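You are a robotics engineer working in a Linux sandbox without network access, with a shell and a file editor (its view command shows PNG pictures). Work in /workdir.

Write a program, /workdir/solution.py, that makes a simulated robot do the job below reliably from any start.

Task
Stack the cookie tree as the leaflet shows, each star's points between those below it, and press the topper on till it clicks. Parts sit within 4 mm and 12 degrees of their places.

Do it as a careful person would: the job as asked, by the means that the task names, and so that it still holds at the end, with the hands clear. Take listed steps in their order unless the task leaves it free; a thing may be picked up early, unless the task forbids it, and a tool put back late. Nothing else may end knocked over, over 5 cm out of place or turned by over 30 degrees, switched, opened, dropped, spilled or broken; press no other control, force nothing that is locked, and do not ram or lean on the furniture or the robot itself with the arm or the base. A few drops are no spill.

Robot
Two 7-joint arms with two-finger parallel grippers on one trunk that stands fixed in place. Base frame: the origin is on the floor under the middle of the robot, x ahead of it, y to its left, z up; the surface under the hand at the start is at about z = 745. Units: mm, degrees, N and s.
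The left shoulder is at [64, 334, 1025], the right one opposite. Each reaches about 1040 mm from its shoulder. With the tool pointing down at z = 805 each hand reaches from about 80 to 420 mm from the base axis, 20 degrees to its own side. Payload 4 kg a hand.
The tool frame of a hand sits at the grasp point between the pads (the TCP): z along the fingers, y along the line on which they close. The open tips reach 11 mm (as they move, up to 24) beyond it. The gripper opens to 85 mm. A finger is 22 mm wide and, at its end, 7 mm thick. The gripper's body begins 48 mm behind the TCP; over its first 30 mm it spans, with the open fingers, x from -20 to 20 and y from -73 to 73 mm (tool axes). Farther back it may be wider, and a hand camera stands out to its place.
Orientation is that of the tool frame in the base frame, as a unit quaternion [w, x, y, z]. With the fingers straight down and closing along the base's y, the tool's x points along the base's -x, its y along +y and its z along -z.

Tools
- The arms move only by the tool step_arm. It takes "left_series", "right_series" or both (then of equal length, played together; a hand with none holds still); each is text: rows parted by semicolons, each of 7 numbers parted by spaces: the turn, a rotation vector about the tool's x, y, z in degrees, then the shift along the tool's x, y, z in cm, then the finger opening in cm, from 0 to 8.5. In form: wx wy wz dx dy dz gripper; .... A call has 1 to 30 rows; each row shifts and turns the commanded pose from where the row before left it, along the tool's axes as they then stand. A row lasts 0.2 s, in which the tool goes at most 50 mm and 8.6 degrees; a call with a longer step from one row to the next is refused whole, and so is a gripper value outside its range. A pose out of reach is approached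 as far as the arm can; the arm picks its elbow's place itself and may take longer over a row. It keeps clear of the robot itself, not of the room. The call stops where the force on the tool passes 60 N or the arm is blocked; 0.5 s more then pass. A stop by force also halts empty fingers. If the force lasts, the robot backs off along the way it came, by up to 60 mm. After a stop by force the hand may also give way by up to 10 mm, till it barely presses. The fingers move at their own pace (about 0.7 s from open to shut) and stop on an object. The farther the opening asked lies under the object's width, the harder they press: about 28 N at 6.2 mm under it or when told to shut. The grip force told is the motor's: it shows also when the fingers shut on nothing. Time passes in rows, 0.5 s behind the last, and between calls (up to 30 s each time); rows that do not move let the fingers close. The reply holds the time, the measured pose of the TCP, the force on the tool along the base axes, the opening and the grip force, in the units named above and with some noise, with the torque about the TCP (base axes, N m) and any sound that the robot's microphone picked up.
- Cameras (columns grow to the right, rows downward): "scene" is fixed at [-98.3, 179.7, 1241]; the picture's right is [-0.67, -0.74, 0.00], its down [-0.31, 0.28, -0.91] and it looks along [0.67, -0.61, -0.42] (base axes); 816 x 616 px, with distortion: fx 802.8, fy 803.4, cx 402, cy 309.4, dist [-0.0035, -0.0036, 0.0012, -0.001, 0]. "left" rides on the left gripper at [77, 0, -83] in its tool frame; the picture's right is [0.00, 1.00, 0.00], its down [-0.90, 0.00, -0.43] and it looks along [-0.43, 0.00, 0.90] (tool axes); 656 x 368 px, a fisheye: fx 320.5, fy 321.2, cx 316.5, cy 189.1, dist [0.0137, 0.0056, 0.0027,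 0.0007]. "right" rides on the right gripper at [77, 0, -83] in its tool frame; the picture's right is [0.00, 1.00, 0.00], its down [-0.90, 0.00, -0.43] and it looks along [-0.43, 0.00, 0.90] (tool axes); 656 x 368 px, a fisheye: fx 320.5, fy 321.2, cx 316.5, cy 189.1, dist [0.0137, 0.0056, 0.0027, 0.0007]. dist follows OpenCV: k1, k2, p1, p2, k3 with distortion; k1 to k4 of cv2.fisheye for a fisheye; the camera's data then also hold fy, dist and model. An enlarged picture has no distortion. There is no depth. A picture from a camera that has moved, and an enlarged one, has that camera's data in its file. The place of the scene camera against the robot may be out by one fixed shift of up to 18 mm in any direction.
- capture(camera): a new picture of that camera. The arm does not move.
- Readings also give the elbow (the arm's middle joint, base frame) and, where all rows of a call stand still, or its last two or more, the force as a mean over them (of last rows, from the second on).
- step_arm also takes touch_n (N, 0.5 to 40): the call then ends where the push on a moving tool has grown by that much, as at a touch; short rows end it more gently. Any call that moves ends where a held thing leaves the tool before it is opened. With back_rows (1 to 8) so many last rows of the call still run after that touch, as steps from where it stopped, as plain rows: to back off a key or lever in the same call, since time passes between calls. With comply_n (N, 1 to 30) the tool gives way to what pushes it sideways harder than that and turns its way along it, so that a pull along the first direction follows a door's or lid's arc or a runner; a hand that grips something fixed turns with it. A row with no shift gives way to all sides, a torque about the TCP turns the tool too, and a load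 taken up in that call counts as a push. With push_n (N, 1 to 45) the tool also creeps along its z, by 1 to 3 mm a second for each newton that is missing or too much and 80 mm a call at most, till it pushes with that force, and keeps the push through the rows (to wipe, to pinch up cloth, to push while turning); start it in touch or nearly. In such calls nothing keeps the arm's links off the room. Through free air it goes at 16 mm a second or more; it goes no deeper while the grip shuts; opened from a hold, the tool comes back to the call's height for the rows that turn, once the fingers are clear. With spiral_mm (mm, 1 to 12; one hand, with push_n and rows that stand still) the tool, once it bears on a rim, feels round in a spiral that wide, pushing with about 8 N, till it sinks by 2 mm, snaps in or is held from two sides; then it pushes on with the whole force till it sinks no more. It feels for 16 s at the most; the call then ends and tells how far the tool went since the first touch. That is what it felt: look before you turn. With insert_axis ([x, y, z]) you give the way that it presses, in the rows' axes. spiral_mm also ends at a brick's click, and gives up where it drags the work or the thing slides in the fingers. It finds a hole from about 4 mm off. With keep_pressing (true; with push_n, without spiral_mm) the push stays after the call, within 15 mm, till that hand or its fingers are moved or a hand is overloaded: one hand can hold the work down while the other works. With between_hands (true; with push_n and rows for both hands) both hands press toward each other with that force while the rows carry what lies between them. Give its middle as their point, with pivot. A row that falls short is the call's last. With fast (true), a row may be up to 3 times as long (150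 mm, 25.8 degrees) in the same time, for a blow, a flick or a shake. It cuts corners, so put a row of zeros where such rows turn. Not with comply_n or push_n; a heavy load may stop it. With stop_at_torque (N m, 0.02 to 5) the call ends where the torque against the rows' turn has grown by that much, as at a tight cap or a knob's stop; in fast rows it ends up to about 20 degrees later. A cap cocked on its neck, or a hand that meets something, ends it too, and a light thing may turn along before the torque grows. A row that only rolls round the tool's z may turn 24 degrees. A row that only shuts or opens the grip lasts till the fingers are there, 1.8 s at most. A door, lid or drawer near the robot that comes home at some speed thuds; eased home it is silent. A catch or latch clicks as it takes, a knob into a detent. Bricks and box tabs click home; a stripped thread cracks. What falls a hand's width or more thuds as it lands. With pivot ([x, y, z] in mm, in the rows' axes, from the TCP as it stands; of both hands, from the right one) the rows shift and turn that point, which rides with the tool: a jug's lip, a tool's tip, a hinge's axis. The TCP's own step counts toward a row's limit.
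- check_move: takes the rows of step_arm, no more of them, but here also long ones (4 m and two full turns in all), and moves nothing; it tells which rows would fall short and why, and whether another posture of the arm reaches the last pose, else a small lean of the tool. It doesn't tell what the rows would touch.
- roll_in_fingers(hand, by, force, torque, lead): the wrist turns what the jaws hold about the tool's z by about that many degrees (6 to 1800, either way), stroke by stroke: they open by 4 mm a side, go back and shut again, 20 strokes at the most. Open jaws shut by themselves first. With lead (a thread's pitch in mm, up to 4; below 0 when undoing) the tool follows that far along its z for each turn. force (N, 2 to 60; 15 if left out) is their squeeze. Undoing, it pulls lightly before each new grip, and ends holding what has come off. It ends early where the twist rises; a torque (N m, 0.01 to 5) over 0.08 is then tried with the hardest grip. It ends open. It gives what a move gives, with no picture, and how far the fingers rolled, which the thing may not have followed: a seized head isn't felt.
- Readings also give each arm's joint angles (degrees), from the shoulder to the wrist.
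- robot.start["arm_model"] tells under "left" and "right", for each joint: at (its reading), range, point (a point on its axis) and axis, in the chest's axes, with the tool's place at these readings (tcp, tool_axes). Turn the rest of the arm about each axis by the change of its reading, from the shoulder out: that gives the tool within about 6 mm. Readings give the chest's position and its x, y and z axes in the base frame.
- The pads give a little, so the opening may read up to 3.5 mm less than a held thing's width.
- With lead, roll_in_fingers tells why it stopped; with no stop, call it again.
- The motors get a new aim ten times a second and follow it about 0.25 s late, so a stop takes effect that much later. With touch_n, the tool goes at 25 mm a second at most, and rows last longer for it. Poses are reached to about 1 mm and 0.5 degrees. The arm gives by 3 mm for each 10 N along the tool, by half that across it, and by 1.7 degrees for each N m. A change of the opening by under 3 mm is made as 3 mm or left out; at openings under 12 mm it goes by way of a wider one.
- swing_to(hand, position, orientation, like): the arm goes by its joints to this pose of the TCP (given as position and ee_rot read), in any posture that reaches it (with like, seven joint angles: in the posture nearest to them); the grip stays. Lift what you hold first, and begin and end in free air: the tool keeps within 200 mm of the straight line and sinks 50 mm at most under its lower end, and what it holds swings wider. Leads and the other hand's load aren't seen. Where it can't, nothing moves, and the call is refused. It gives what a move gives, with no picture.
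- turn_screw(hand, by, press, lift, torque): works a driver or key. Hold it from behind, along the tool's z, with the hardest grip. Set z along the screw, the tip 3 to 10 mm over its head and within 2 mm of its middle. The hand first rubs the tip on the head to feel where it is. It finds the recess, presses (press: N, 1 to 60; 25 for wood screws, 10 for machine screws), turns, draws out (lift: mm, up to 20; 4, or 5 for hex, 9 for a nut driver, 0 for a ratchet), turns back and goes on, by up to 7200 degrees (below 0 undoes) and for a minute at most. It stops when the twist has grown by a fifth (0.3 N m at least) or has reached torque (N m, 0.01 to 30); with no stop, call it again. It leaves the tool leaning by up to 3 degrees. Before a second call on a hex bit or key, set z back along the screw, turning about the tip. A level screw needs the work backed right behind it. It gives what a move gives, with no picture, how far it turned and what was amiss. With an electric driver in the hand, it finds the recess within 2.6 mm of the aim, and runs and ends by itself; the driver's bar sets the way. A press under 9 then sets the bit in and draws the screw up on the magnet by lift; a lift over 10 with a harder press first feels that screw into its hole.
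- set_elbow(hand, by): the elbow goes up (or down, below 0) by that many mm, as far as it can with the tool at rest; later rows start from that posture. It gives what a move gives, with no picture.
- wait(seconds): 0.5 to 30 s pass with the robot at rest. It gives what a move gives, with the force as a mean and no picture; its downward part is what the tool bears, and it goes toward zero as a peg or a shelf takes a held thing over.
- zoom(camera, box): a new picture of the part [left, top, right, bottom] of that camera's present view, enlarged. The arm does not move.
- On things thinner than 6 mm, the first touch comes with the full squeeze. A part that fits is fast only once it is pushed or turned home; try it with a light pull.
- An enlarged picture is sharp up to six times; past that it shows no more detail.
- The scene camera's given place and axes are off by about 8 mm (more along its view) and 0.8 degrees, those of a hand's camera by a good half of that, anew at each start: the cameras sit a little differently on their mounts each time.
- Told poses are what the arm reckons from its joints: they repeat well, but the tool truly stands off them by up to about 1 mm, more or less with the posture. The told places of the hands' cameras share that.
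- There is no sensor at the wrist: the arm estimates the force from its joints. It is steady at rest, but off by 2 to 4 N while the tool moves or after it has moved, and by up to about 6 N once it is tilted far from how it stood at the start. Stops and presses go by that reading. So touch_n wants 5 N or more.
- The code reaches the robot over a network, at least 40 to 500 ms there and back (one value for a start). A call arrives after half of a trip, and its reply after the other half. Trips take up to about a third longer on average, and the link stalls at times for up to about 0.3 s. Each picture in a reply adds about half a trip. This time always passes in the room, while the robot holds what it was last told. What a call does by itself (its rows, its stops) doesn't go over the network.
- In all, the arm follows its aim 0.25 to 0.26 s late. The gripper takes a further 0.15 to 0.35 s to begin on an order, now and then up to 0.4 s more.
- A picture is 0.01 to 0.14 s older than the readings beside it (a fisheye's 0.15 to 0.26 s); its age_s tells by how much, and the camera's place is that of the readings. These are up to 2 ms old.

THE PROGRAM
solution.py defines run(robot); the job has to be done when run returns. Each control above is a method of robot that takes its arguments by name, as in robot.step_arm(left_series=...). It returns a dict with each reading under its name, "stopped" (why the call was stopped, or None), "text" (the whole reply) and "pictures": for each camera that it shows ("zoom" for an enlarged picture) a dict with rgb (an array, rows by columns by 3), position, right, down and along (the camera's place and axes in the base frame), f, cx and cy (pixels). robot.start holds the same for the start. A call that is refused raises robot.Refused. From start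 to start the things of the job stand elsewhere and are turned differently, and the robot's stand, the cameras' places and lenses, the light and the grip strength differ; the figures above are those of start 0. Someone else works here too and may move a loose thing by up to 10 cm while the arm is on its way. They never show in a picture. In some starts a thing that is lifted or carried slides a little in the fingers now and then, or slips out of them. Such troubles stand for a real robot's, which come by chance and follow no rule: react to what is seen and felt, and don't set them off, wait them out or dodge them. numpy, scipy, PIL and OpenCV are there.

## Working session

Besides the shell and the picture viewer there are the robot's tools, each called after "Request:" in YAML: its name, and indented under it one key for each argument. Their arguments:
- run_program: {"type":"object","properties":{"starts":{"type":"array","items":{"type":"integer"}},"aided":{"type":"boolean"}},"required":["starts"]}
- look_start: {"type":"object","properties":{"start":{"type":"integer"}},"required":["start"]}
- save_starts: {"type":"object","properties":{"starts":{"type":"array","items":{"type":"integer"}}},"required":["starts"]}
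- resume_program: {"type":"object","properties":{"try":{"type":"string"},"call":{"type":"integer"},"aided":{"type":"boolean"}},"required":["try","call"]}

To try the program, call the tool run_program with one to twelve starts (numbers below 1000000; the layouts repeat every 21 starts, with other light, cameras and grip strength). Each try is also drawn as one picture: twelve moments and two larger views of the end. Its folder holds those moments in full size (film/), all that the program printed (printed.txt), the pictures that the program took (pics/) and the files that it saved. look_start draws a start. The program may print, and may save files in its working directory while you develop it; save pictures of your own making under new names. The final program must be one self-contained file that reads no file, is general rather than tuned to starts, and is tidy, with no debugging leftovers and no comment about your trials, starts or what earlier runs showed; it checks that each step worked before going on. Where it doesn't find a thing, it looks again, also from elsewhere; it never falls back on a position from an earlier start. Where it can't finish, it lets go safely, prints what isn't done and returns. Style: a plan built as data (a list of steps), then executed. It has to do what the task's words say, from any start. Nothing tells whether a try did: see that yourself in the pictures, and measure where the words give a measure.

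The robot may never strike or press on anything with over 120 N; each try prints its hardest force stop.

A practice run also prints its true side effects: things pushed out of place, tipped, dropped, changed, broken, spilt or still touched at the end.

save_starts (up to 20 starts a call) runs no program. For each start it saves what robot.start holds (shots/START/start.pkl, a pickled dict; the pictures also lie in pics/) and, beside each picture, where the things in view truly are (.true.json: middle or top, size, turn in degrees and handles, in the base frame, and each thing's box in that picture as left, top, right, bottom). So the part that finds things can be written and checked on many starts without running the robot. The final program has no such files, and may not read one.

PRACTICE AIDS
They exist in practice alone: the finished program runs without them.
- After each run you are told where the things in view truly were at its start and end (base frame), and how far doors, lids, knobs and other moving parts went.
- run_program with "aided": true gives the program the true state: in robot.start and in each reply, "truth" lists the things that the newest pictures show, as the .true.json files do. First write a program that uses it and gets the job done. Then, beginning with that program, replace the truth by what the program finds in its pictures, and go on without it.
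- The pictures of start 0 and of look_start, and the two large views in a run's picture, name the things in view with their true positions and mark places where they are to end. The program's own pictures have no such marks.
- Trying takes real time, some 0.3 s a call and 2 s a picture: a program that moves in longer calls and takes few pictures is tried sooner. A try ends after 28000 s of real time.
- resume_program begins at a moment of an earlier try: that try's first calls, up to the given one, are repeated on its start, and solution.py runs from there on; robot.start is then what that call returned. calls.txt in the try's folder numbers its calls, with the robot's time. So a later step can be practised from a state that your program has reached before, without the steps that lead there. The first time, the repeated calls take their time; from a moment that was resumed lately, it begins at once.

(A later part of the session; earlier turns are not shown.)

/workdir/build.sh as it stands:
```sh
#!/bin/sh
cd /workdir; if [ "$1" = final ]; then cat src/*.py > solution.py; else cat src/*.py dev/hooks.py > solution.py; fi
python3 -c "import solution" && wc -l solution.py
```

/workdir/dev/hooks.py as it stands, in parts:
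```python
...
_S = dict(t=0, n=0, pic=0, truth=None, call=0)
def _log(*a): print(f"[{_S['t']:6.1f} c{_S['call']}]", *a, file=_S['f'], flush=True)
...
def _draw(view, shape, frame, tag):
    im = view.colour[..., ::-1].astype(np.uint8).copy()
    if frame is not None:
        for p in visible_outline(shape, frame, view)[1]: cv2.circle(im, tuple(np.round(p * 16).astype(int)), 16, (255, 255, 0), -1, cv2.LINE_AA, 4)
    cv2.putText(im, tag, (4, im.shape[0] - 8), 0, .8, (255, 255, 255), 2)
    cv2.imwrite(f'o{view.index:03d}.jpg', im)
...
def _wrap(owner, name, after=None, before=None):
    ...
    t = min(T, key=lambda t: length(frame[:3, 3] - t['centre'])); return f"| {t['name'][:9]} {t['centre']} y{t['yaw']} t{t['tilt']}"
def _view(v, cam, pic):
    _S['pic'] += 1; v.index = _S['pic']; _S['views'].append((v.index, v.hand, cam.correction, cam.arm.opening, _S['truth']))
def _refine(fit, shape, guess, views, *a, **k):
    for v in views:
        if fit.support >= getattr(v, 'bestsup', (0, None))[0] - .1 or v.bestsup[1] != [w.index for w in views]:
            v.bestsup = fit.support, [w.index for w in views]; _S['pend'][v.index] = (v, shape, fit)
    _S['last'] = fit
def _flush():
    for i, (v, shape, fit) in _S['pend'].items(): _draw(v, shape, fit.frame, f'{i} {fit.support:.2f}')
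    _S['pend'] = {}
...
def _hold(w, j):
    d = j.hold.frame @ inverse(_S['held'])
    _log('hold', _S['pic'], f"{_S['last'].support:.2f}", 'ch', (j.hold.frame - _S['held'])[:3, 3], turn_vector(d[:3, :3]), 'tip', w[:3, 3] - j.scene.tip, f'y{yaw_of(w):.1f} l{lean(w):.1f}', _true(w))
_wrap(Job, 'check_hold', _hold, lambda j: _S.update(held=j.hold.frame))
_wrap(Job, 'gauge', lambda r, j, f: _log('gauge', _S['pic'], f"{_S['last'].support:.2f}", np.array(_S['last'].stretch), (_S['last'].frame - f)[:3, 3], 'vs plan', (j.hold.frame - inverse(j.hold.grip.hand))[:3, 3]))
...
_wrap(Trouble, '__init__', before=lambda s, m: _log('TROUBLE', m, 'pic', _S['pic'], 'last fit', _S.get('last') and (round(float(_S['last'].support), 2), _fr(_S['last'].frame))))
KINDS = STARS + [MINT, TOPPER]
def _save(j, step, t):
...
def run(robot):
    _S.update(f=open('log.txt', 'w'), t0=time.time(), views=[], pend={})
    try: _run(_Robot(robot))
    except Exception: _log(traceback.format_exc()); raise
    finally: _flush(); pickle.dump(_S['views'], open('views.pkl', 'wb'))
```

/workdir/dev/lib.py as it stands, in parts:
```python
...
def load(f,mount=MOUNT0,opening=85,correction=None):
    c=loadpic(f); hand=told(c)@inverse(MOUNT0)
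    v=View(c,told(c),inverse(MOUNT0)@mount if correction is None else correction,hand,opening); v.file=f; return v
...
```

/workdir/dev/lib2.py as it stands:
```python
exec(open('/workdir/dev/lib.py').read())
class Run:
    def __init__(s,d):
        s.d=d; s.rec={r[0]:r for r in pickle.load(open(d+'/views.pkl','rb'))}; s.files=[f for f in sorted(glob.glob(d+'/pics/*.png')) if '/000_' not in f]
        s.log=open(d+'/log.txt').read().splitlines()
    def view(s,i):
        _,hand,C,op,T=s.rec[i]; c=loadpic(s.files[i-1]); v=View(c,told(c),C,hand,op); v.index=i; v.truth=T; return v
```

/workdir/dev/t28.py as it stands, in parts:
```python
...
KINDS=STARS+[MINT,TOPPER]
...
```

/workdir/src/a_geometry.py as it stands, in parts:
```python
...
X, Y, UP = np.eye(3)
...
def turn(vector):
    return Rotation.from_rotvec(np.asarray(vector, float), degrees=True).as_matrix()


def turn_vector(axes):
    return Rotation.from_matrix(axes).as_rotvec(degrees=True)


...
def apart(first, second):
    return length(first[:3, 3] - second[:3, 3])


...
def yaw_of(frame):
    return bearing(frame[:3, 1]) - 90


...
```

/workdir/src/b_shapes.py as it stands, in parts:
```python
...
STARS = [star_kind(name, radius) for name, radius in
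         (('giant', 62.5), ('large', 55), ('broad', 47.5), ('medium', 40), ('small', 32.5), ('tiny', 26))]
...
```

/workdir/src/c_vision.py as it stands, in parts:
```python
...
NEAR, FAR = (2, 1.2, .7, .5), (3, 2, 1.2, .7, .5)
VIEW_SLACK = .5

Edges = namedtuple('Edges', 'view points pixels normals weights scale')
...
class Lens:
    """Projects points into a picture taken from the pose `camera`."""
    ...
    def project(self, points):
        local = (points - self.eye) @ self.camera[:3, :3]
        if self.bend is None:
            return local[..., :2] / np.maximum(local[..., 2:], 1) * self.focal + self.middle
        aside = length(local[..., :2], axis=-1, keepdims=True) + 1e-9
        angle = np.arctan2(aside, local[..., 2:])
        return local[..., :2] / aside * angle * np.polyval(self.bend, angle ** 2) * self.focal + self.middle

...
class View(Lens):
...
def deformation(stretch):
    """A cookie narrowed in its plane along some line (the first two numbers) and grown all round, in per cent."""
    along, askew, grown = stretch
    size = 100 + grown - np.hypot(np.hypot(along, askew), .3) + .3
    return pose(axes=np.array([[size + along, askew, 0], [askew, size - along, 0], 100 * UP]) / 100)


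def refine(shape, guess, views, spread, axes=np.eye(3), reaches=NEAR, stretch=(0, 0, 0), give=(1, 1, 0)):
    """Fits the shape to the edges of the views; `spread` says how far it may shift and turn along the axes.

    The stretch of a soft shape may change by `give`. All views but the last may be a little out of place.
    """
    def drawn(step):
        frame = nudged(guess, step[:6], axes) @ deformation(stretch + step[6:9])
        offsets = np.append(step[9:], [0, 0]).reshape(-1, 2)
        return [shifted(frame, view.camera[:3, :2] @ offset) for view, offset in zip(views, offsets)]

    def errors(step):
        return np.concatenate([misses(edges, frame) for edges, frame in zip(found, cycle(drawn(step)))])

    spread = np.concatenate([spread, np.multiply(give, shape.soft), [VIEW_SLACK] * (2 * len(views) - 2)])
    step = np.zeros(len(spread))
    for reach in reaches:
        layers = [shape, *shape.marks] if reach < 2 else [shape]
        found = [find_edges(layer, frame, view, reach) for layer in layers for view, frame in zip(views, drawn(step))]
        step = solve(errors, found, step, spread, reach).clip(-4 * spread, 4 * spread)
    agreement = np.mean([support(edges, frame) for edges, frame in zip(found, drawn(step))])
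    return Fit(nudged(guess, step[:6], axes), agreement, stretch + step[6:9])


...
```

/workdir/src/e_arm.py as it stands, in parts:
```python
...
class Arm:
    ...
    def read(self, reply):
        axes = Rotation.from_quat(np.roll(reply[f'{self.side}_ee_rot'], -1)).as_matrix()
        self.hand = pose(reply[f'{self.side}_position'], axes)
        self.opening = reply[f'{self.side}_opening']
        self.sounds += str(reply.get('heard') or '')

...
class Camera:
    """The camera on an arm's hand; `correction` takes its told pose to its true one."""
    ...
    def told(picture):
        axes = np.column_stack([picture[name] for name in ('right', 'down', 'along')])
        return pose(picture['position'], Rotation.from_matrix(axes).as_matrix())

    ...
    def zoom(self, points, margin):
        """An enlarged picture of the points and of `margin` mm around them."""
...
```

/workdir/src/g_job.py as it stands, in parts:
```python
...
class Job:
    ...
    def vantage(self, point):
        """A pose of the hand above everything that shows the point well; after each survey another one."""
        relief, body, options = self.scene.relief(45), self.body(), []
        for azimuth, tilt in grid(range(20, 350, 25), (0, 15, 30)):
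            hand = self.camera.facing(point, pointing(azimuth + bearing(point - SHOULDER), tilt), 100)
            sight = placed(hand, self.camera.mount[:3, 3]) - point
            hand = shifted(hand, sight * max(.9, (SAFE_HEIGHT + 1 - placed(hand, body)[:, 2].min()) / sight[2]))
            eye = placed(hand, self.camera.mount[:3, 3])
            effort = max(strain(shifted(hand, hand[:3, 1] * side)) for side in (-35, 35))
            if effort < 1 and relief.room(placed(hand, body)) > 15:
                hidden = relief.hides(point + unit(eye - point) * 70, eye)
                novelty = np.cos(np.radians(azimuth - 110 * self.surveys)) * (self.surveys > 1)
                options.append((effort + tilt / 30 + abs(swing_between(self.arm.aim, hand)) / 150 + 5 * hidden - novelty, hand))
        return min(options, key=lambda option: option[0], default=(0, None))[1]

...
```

View /tmp/s.png

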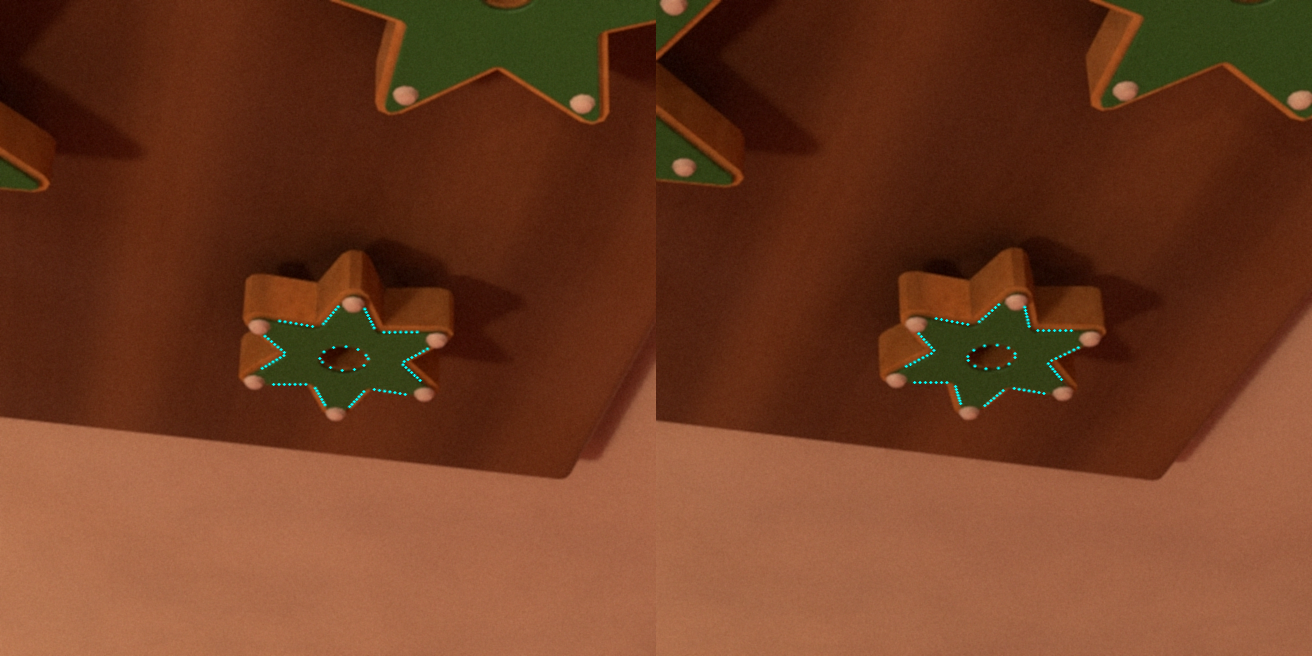

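```bash
cd /workdir && cat > dev/sub.py <<'EOF'
def sub(path, old, new, count=1):
    s=open(path).read()
    assert s.count(old)>=1, (path, old)
    if count==1: assert s.count(old)==1, (path, old, s.count(old))
    open(path,'w').write(s.replace(old,new))
def between(path, a, b, new):
    s=open(path).read(); i=s.index(a); j=s.index(b,i) if b else len(s)
    open(path,'w').write(s[:i]+new+s[j:])
A,B,C,D,E,F,G=[f'/workdir/src/{n}.py' for n in 'a_geometry b_shapes c_vision d_detect e_arm f_scene g_job'.split()]
H='/workdir/dev/hooks.py'
EOF
python3 - <<'EOF'
exec(open('/workdir/dev/sub.py').read())
sub(C,"VIEW_SLACK = .5\n","VIEW_SLACK, EDGE_BIAS = .5, 1 / 2500\n")
sub(C,"""    The stretch of a soft shape may change by `give`. All views but the last may be a little out of place.
""","""    The stretch of a soft shape may change by `give`. Blur may move all edges in or out a little,
    and all views but the last may be a little out of place.
""")
sub(C,"np.append(step[9:], [0, 0])","np.append(step[10:], [0, 0])")
sub(C,"zip(found, cycle(drawn(step)))])\n","zip(found, cycle(drawn(step)))]) + step[9]\n")
sub(C,"    spread = np.concatenate([spread, np.multiply(give, shape.soft), [VIEW_SLACK] * (2 * len(views) - 2)])\n",
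"    spread = np.hstack([spread, np.multiply(give, shape.soft), EDGE_BIAS * apart(guess, views[-1].camera),\n                        np.full(2 * len(views) - 2, VIEW_SLACK)])\n")
sub(G,"effort + tilt / 30 +","effort + tilt / 18 +")
sub(H,"def _view(v, cam, pic):","""def _side(r, j, seat):
    rb = j.arm.robot; P = rb.start['pictures']['scene']; px = Lens(P, Camera.told(P)).project(j.scene.tip - UP * 10)
    p = rb.zoom(camera='scene', box=[int(px[0] - 85), int(px[1] - 64), int(px[0] + 85), int(px[1] + 64)]); _S['pic'] += 1
    _S['side'].append((_S['pic'], KINDS.index(j.hold.kind), j.arm.hand @ j.hold.frame, j.hold.stretch, j.scene.tip, j.arm.hand, j.scene.stacked_height))
_wrap(Job, 'line_up', _side)
class _Abort(Exception): pass
def _count(s, m):
    _S['n'] += 1
    if _S['n'] > _S.get('max', 9): raise _Abort()
def _view(v, cam, pic):""")
sub(H,"KINDS = STARS","_wrap(Trouble, '__init__', after=lambda r, s, m: _count(s, m))\nKINDS = STARS")
sub(H,"views=[], pend={})","views=[], pend={}, side=[])")
sub(H,"pickle.dump(_S['views'], open('views.pkl', 'wb'))","pickle.dump(_S['views'], open('views.pkl', 'wb')); pickle.dump(_S['side'], open('side.pkl', 'wb'))")
sub(H,"    except Exception: _log","    except _Abort: _log('ABORT')\n    except Exception: _log")
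sub(H,"""    _log('hold', _S['pic'], f"{_S['last'].support:.2f}", 'ch',""","""    f0 = _S['fits'][0]; _log('hold', _S['pic'], [round(float(f.support), 2) for f in _S['fits']], 'local', (f0.frame - _S['guess0'])[:3, 3] @ turn(UP * yaw_of(j.arm.hand)), 'ch',""")
sub(H,"lambda j: _S.update(held=j.hold.frame))","lambda j: _S.update(held=j.hold.frame, fits=[]))")
sub(H,"    _S['last'] = fit\n","    _S['last'] = fit; _S.setdefault('fits', []).append(fit)\n    if len(_S['fits']) == 1: _S['guess0'] = guess\n")
sub(H,"_draw(v, shape, fit.frame,","_draw(v, shape, fit.frame @ deformation(fit.stretch),")
sub(H,"'ch', (j.hold.frame - _S['held'])[:3, 3], turn_vector(d[:3, :3]), 'tip'","*(['CHANGE', (j.hold.frame - _S['held'])[:3, 3], turn_vector(d[:3, :3])] if j.hold.frame is not _S['held'] else []), 'tip'")
EOF
./build.sh; python3 dev/t28.py | cut -c1-200; python3 dev/t29.py | cut -c1-100 | awk '$6>0.6'
```

```text
1561 solution.py
42 59 giant one 0.87 [ 572.07 -190.17 761.26] two 0.89 [ 572.43 -189.92 761.16] [-0.13 0.09] g 0.91 [-0.1 -0.03 -0.26] l0.3 [-2.1 -0.17] h 0.91 [ 0.03 -0.01 -0.04] l0.0
42 72 mint one 0.80 [471.66 -22.37 751.09] two 0.76 [471.67 -22.36 751.17] [0. 0.] g 0.65 [ 0.08 -1.14 0.24] l0.6 [0. 0.] h 0.68 [ 0.51 -0.09 -0.44] l2.1
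42 86 mint one 0.84 [438.47 -74.97 751.23] two 0.79 [438.1 -75.13 751.44] [0. 0.] g 0.61 [-0.18 -0.18 -0.35] l0.3 [0. 0.] h 0.72 [ 0.34 -0.06 -0.62] l3.6
42 100 mint one 0.82 [427.65 -59.46 751.31] two 0.76 [427.54 -59.59 751.49] [0. 0.] g 0.74 [-0. -1.05 -0.17] l0.0 [0. 0.] h 0.85 [ 0.26 -0.01 -0.03] l0.1
42 113 large one 0.87 [ 572.78 -678.9 761.64] two 0.89 [ 572.51 -678.86 761.34] [-0.23 0.13] g 0.89 [ 0.05 -0.28 0.11] l0.5 [-2.53 0.36] h 0.86 [0.14 0.01 0.2 ] l0.3
42 125 mint one 0.86 [ 379.88 -662.25 751.36] two 0.86 [ 379.98 -662.21 751.56] [0. 0.] g 0.84 [-0.04 -0.08 -0.16] l0.3 [0. 0.] h 0.83 [ 0.15 0.01 -0.05] l0.0
42 137 broad one 0.85 [ 694.24 -243.78 761.46] two 0.82 [ 694.16 -243.86 761.27] [-0.21 0.12] g 0.77 [ 0.02 -0.01 0.04] l0.3 [-2.26 -0.72] h 0.68 [0.02 0.01 0.04] l0.1
42 149 mint one 0.84 [ 514.19 -388.25 751.72] two 0.79 [ 514.05 -387.91 751.46] [0. 0.] g 0.79 [-0. -0.51 -0.03] l0.2 [0. 0.] h 0.85 [ 0.42 0.03 -0.13] l0.2
42 161 medium one 0.85 [ 694.4 -623.95 761.83] two 0.88 [ 694.46 -624.09 761.53] [-0.17 0.11] g 0.86 [ 0.08 -0.47 0.14] l0.3 [-2.8 -0.42] h 0.12 [-0.12 -0.1 -0.72] l1.1
42 173 mint one 0.83 [ 449.12 -481. 751.72] two 0.82 [ 449.05 -480.56 751.33] [0. 0.] g 0.87 [0.16 0. 0.28] l0.2 [0. 0.] h 0.92 [ 0.53 -0.03 -0.14] l0.1
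42 184 small one 0.86 [ 687.13 -129. 760.74] two 0.88 [ 686.99 -128.73 761.26] [-0.15 0.1 ] g 0.87 [0.07 0.03 0.12] l0.2 [-2.22 0.05] h 0.81 [ 0.12 -0.01 -0.05] l0.0
42 195 mint one 0.83 [ 556.36 -861.2 751.25] two 0.80 [ 556.23 -861.08 751.45] [0. 0.] g 0.89 [ 0.07 -0.3 0.11] l0.3 [0. 0.] h 0.81 [ 0.48 0.05 -0.15] l0.2
42 206 tiny s one 0.93 [ 687.46 -739.12 761.78] two 0.93 [ 687.3 -739.03 761.35] [-0.23 0.13] g 0.92 [ 0.16 -0.57 0.28] l0.3 [-2.69 -0.2 ] h 0.84 [ 0.08 -0.03 -0.15] l0.2
42 222 tiny s one 0.89 [ 549.81 -390.07 745.77] two 0.88 [ 549.84 -390.28 745.31] [-0.25 0.14] g 0.86 [ 0.12 -0.27 0.2 ] l0.0 [-2.65 -0.56] h 0.88 [0.11 0.06 0.04] l0.2
42 238 tiny s one 0.87 [ 550.43 -390.91 745.73] two 0.88 [ 550.09 -390.65 745.62] [-0.36 0.16] g 0.87 [ 0. -0.61 -0. ] l0.2 [-2.31 -0.48] h 0.87 [ 0.2 -0.03 -0.08] l0.1
42 272 tiny s one 0.87 [ 550.96 -390.03 745.92] two 0.88 [ 550.92 -390.07 745.47] [-0.26 0.14] g 0.87 [ 0.1 -0.56 0.17] l0.2 [-2.83 -0.56] h 0.85 [0.06 0.01 0.02] l0.1
42 288 tiny s one 0.87 [ 550.34 -390.45 745.86] two 0.88 [ 550.15 -390.24 745.52] [-0.31 0.15] g 0.86 [-0.06 -0.55 -0.12] l0.1 [-2.34 -0.42] h 0.87 [ 0.11 0. -0.01] l0.1
51 41 giant one 0.76 [ 478.15 -217.21 761.59] two 0.78 [ 477.78 -217.02 761.26] [-0.77 0.22] g 0.80 [ 0.05 -0.16 0.09] l0.2 [-4.12 -0.92] h 0.74 [ 0.2 -0.02 -0.13] l0.0
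51 66 large one 0.85 [ 571.46 -730.72 761.09] two 0.87 [ 571.44 -730.19 761.32] [-0.67 0.21] g 0.88 [ 0.05 -0.21 0.12] l0.7 [-5.1 1.2] h 0.86 [ 0.26 -0.01 -0.11] l0.1
51 86 large one 0.76 [ 398.81 -663.01 744.08] two 0.78 [ 398.93 -662.39 744.56] [-2.24 0.26]
51 126 large one 0.77 [ 398.8 -663.11 744.12] two 0.79 [ 399.2 -662.68 744.46] [-2.23 0.26]
42 13 old 0.69 new 0.87 giant [ 571.58 -188.91 760.5 ] l0 bot 760.2 all other 0.33 t1.8 | giant st [
42 15 old 0.81 new 0.91 large [ 571.96 -679.1 761.36] l1 bot 760.9 all other 0.43 t2.0 | large st [5
42 17 old 0.73 new 0.93 broad [ 694.18 -245.02 761.24] l0 bot 761.0 all other 0.34 t2.3 | broad st [
42 19 old 0.74 new 0.90 mediu [ 693.91 -624.53 760.88] l0 bot 760.7 all other 0.30 t1.8 | medium s [
42 21 old 0.89 new 0.95 small [ 687.73 -130.39 760.06] l1 bot 759.7 all other 0.33 t2.0 | small st [
42 23 old 0.47 new 0.91 tiny [ 687.14 -739.81 760.43] l1 bot 760.2 all other 0.43 t2.1 | tiny sta [6
42 25 old 0.77 new 0.80 toppe [ 532.33 -790.22 753.35] l0 bot 753.3 all other 0.00 t0.7 | gold sug [
42 27 old 0.68 new 0.70 mint [ 378.49 -662.56 752.64] l2 bot 746.2 all [(0.6, 23), (0.58, 23), (0.57
42 29 old 0.65 new 0.82 mint [ 554.21 -862.32 750.53] l3 bot 744.0 all [(0.53, 46), (0.52, 47), (0.5
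42 31 old 0.77 new 0.76 mint [472.64 -24.91 749.18] l1 bot 743.1 all [(0.56, 22), (0.54, 23), (0.53,
42 33 old 0.70 new 0.83 mint [ 448.2 -481.96 750.71] l1 bot 744.4 all [(0.76, 2), (0.66, 9), (0.63, 
42 35 old 0.77 new 0.76 mint [ 513.81 -390.07 749.6 ] l0 bot 743.5 all [(0.57, 25), (0.56, 21), (0.5
42 39 old 0.56 new 0.69 mint [ 798.12 -780.21 752.08] l2 bot 745.8 all [(0.52, 67), (0.51, 72), (0.3
42 43 old 0.78 new 0.80 mint [ 514.11 -390.04 749.62] l1 bot 743.4 all [(0.71, 7), (0.7, 45), (0.62,
42 53 old 0.72 new 0.87 tiny [ 689.24 -739.1 761.81] l0 bot 761.7 all other 0.32 t2.6 | tiny sta [68
42 57 old 0.70 new 0.73 mint [ 798.28 -782.06 750.2 ] l1 bot 743.9 all [(0.55, 69), (0.48, 72), (0.4
42 84 old 0.75 new 0.86 mint [439.27 -76.2 751.44] l2 bot 745.1 all [(0.67, 52), (0.66, 53), (0.57, 
42 98 old 0.85 new 0.88 mint [428.94 -60.43 751.29] l2 bot 745.0 all [(0.7, 53), (0.7, 53), (0.68, 5
42 212 old 0.23 new 0.71 small [ 679.69 -420.6 858.55] l0 bot 858.4 all other 0.31 t2.4 | ring min [
42 220 old 0.80 new 0.94 tiny [ 550.08 -390.2 745.48] l1 bot 745.2 all other 0.45 t2.2 | tiny sta [5
51 13 old 0.77 new 0.86 giant [ 477.01 -216.87 760.86] l1 bot 760.0 all other 0.33 t1.9 | giant st [
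51 15 old 0.87 new 0.89 large [ 569.59 -729.92 760.62] l1 bot 759.9 all other 0.44 t2.2 | large st [
51 17 old 0.78 new 0.89 broad [ 609.53 -233.1 760.23] l0 bot 759.9 all other 0.28 t2.6 | broad st [6
51 19 old 0.75 new 0.86 mediu [ 691.79 -676.51 761.13] l1 bot 760.7 all other 0.37 t2.0 | medium s [
51 21 old 0.89 new 0.93 small [ 568.27 -125.81 760.28] l0 bot 760.1 all other 0.32 t2.4 | small st [
51 23 old 0.69 new 0.90 tiny [ 685.45 -796.99 755.72] l1 bot 755.2 all other 0.36 t2.8 | tiny sta [6
51 25 old 0.67 new 0.80 toppe [ 529.31 -840.1 753.39] l1 bot 753.3 all other 0.00 t0.6 | gold sug [5
51 27 old 0.91 new 0.93 mint [ 716.59 -585.46 755.54] l39 bot 743.9 all [(0.93, 38), (0.92, 38), (0.
51 29 old 0.66 new 0.78 mint [ 416.51 -493.46 750.84] l2 bot 744.4 all [(0.59, 33), (0.55, 23), (0.5
51 31 old 0.64 new 0.77 mint [ 388.31 -564.83 751.48] l3 bot 745.0 all [(0.59, 32), (0.54, 27), (0.5
51 33 old 0.64 new 0.84 mint [ 552.54 -936.46 749.57] l3 bot 743.0 all [(0.56, 45), (0.54, 38), (0.5
51 35 old 0.80 new 0.87 mint [ 698.91 -454.16 750.63] l2 bot 744.2 all [(0.61, 16), (0.53, 22), (0.5
51 39 old 0.71 new 0.94 mint [455.47 -80.81 756.87] l47 bot 744.5 all [(0.94, 47), (0.93, 47), (0.7,
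51 76 old 0.38 new 0.67 giant [ 562.64 -486.87 767.27] l0 bot 766.8 all other 0.43 t2.2 | giant st [
51 84 old 0.76 new 0.94 large [ 397.84 -662.77 744.6 ] l1 bot 744.1 all other 0.45 t2.3 | large st [
```

```bash
cd /workdir && nproc && free -g | head -2 && python3 - <<'EOF'
import json,glob
for s in range(21):
    seen={}
    for f in glob.glob(f'shots/{s}/pics/*.true.json'):
        d=json.load(open(f)); d=d if isinstance(d,list) else d.get('things',d)
        for t in d:
            c=t.get('centre') or t.get('middle'); seen[(t['name'],tuple(c))]=t
    print(s,[ (n[:9],[round(x) for x in c],t.get('tilt')) for (n,c),t in seen.items() if (t.get('tilt') or 0)>3 or 'marble' in n])
EOF
```

```text
2
               total        used        free      shared  buff/cache   available
Mem:               3           0           3           0           0           3
0 [('marble co', [621, -436, 832], 0)]
1 [('marble co', [506, -446, 832], 0), ('ring mint', [663, -336, 758], 40)]
2 [('marble co', [588, -424, 832], 0)]
3 [('marble co', [549, -434, 832], 0), ('ring mint', [622, -817, 757], 37)]
4 [('marble co', [562, -495, 832], 0)]
5 [('marble co', [623, -434, 832], 0), ('ring mint', [509, -29, 758], 54)]
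6 [('marble co', [677, -444, 832], 0)]
7 [('marble co', [550, -533, 832], 0), ('ring mint', [675, -696, 756], 31)]
8 [('marble co', [620, -531, 832], 0)]
9 [('marble co', [563, -485, 832], 0), ('ring mint', [456, -80, 758], 46), ('ring mint', [718, -583, 757], 38)]
10 [('marble co', [540, -427, 832], 0)]
11 [('marble co', [579, -421, 832], 0)]
12 [('marble co', [568, -430, 832], 0), ('ring mint', [612, -817, 757], 39)]
13 [('marble co', [587, -437, 832], 0)]
14 [('marble co', [649, -472, 832], 0), ('ring mint', [733, -74, 757], 90)]
15 [('marble co', [579, -422, 832], 0), ('ring mint', [741, -793, 757], 38)]
16 [('marble co', [585, -487, 832], 0)]
17 [('marble co', [408, -392, 832], 0), ('ring mint', [598, 1, 757], 90)]
18 [('marble co', [608, -440, 832], 0)]
19 [('marble co', [615, -433, 832], 0), ('ring mint', [471, -326, 757], 44)]
20 [('marble co', [550, -427, 832], 0)]
```

Request:
run_program:
  starts: [56,59]
  aided: true

```text
start 56: the program ran to its end; ended at 648 s after 276 calls; force stops 0; side effects: none; picture: runs/018_start56/film.png
truly, at the start (base frame, mm): marble cookie stand middle [649.0, -472.0, 832.0], turned -174.0 degrees; giant star cookie middle [569.0, -217.0, 766.0], turned -92.0 degrees; ring mint middle [373.0, -371.0, 751.0], turned -92.0 degrees; large star cookie middle [457.0, -758.0, 766.0], turned -82.0 degrees; ring mint middle [733.0, -74.0, 757.0], turned 179.0 degrees; broad star cookie middle [689.0, -276.0, 766.0], turned -66.0 degrees; ring mint middle [569.0, -112.0, 761.0], turned -38.0 degrees; medium star cookie middle [583.0, -714.0, 766.0], turned -56.0 degrees; ring mint middle [486.0, -873.0, 761.0], turned 18.0 degrees; small star cookie middle [686.0, -161.0, 766.0], turned -40.0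 degrees; ring mint middle [679.0, -629.0, 751.0], turned -178.0 degrees; tiny star cookie middle [567.0, -828.0, 766.0], turned -30.0 degrees; ring mint middle [404.0, -507.0, 751.0], turned 111.0 degrees; gold sugar topper middle [408.0, -865.0, 781.0], turned -95.0 degrees; dark cooling board middle [512.0, -758.0, 753.0], turned -95.0 degrees; cookie tree leaflet middle [877.0, -558.0, 878.0], turned -89.0 degrees
truly, at the end (base frame, mm): marble cookie stand middle [649.0, -472.0, 832.0], turned -174.0 degrees; giant star cookie middle [649.0, -471.0, 772.0], turned -149.0 degrees; ring mint middle [373.0, -371.0, 751.0], turned -92.0 degrees; large star cookie middle [457.0, -758.0, 766.0], turned -82.0 degrees; ring mint middle [733.0, -74.0, 757.0], turned 179.0 degrees; broad star cookie middle [689.0, -276.0, 766.0], turned -66.0 degrees; ring mint middle [569.0, -112.0, 761.0], turned -38.0 degrees; medium star cookie middle [583.0, -714.0, 766.0], turned -56.0 degrees; ring mint middle [486.0, -873.0, 761.0], turned 18.0 degrees; small star cookie middle [686.0, -161.0, 766.0], turned -40.0 degrees; ring mint middle [679.0, -629.0, 751.0], turned -178.0 degrees; tiny star cookie middle [567.0, -828.0, 766.0], turned -30.0 degrees; ring mint middle [404.0, -507.0, 751.0], turned 111.0 degrees; gold sugar topper middle [408.0, -865.0, 781.0], turned -95.0 degrees; dark cooling board middle [512.0, -758.0, 753.0], turned -95.0 degrees; pale cooling board middle [624.0, -224.0, 753.0], turned -92.0 degrees
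put on part 2, the mint: the mint is not where it was
put on part 2, the mint: the mint is not where it was
put on part 2, the mint: the mint is not where it was
put on part 2, the mint: the mint is not where it was
put on part 2, the mint: the mint is not where it was
put on part 2, the mint: the mint is not where it was
Not done: put on part 2, the mint; put on part 3, the large star; put on part 4, the mint; put on part 5, the broad star; put on part 6, the mint; put on part 7, the medium star; put on part 8, the mint; put on part 9, the small star; put on part 10, the mint; put on part 11, the tiny star; put on part 12, the mint; put on part 13, the topper

start 59: the program ran to its end; ended at 1292 s after 766 calls; force stops 0; side effects: none; picture: runs/018_start59/film.png
truly, at the start (base frame, mm): marble cookie stand middle [408.0, -392.0, 832.0], turned -178.0 degrees; giant star cookie middle [530.0, -139.0, 766.0], turned -98.0 degrees; ring mint middle [590.0, -444.0, 751.0], turned -7.0 degrees; large star cookie middle [569.0, -658.0, 766.0], turned -77.0 degrees; ring mint middle [598.0, 1.0, 757.0], turned -178.0 degrees; broad star cookie middle [644.0, -210.0, 766.0], turned -72.0 degrees; ring mint middle [768.0, -142.0, 751.0], turned -138.0 degrees; medium star cookie middle [691.0, -604.0, 766.0], turned -51.0 degrees; ring mint middle [638.0, -373.0, 751.0], turned -54.0 degrees; small star cookie middle [653.0, -95.0, 766.0], turned -46.0 degrees; ring mint middle [727.0, -344.0, 751.0], turned -35.0 degrees; tiny star cookie middle [683.0, -719.0, 766.0], turned -25.0 degrees; ring mint middle [794.0, -737.0, 751.0], turned 124.0 degrees; gold sugar topper middle [528.0, -768.0, 781.0], turned -90.0 degrees; pale cooling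 board middle [584.0, -151.0, 753.0], turned -98.0 degrees; dark cooling board middle [624.0, -654.0, 753.0], turned -90.0 degrees
truly, at the end (base frame, mm): marble cookie stand middle [408.0, -392.0, 832.0], turned -178.0 degrees; giant star cookie middle [408.0, -393.0, 772.0], turned -148.0 degrees; ring mint middle [409.0, -392.0, 829.0], turned 27.0 degrees; large star cookie middle [409.0, -393.0, 795.0], turned 1.0 degrees; ring mint middle [598.0, 1.0, 757.0], turned -178.0 degrees; broad star cookie middle [408.0, -393.0, 818.0], turned -89.0 degrees; ring mint middle [409.0, -392.0, 875.0], turned -22.0 degrees; medium star cookie middle [407.0, -392.0, 841.0], turned 2.0 degrees; ring mint middle [409.0, -393.0, 807.0], turned -64.0 degrees; small star cookie middle [408.0, -393.0, 864.0], turned -27.0 degrees; ring mint middle [409.0, -393.0, 784.0], turned 6.0 degrees; tiny star cookie middle [589.0, -634.0, 778.0], turned 91.0 degrees; ring mint middle [409.0, -392.0, 852.0], turned -163.0 degrees; gold sugar topper middle [528.0, -768.0, 781.0], turned -90.0 degrees; dark cooling board middle [624.0, -654.0, 753.0], turned -90.0 degrees
put on part 11, the tiny star: stopped in row 6 (right hand): the held thing left the tool; the commanded pose is now the measured one
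put on part 11, the tiny star: stopped in row 10 (right hand): the held thing left the tool; the commanded pose is now the measured one
put on part 11, the tiny star: no tiny star was found that the hand can take
put on part 11, the tiny star: no tiny star was found that the hand can take
put on part 11, the tiny star: no tiny star was found that the hand can take
put on part 11, the tiny star: no tiny star was found that the hand can take
Not done: put on part 11, the tiny star; put on part 12, the mint; put on part 13, the topper
```

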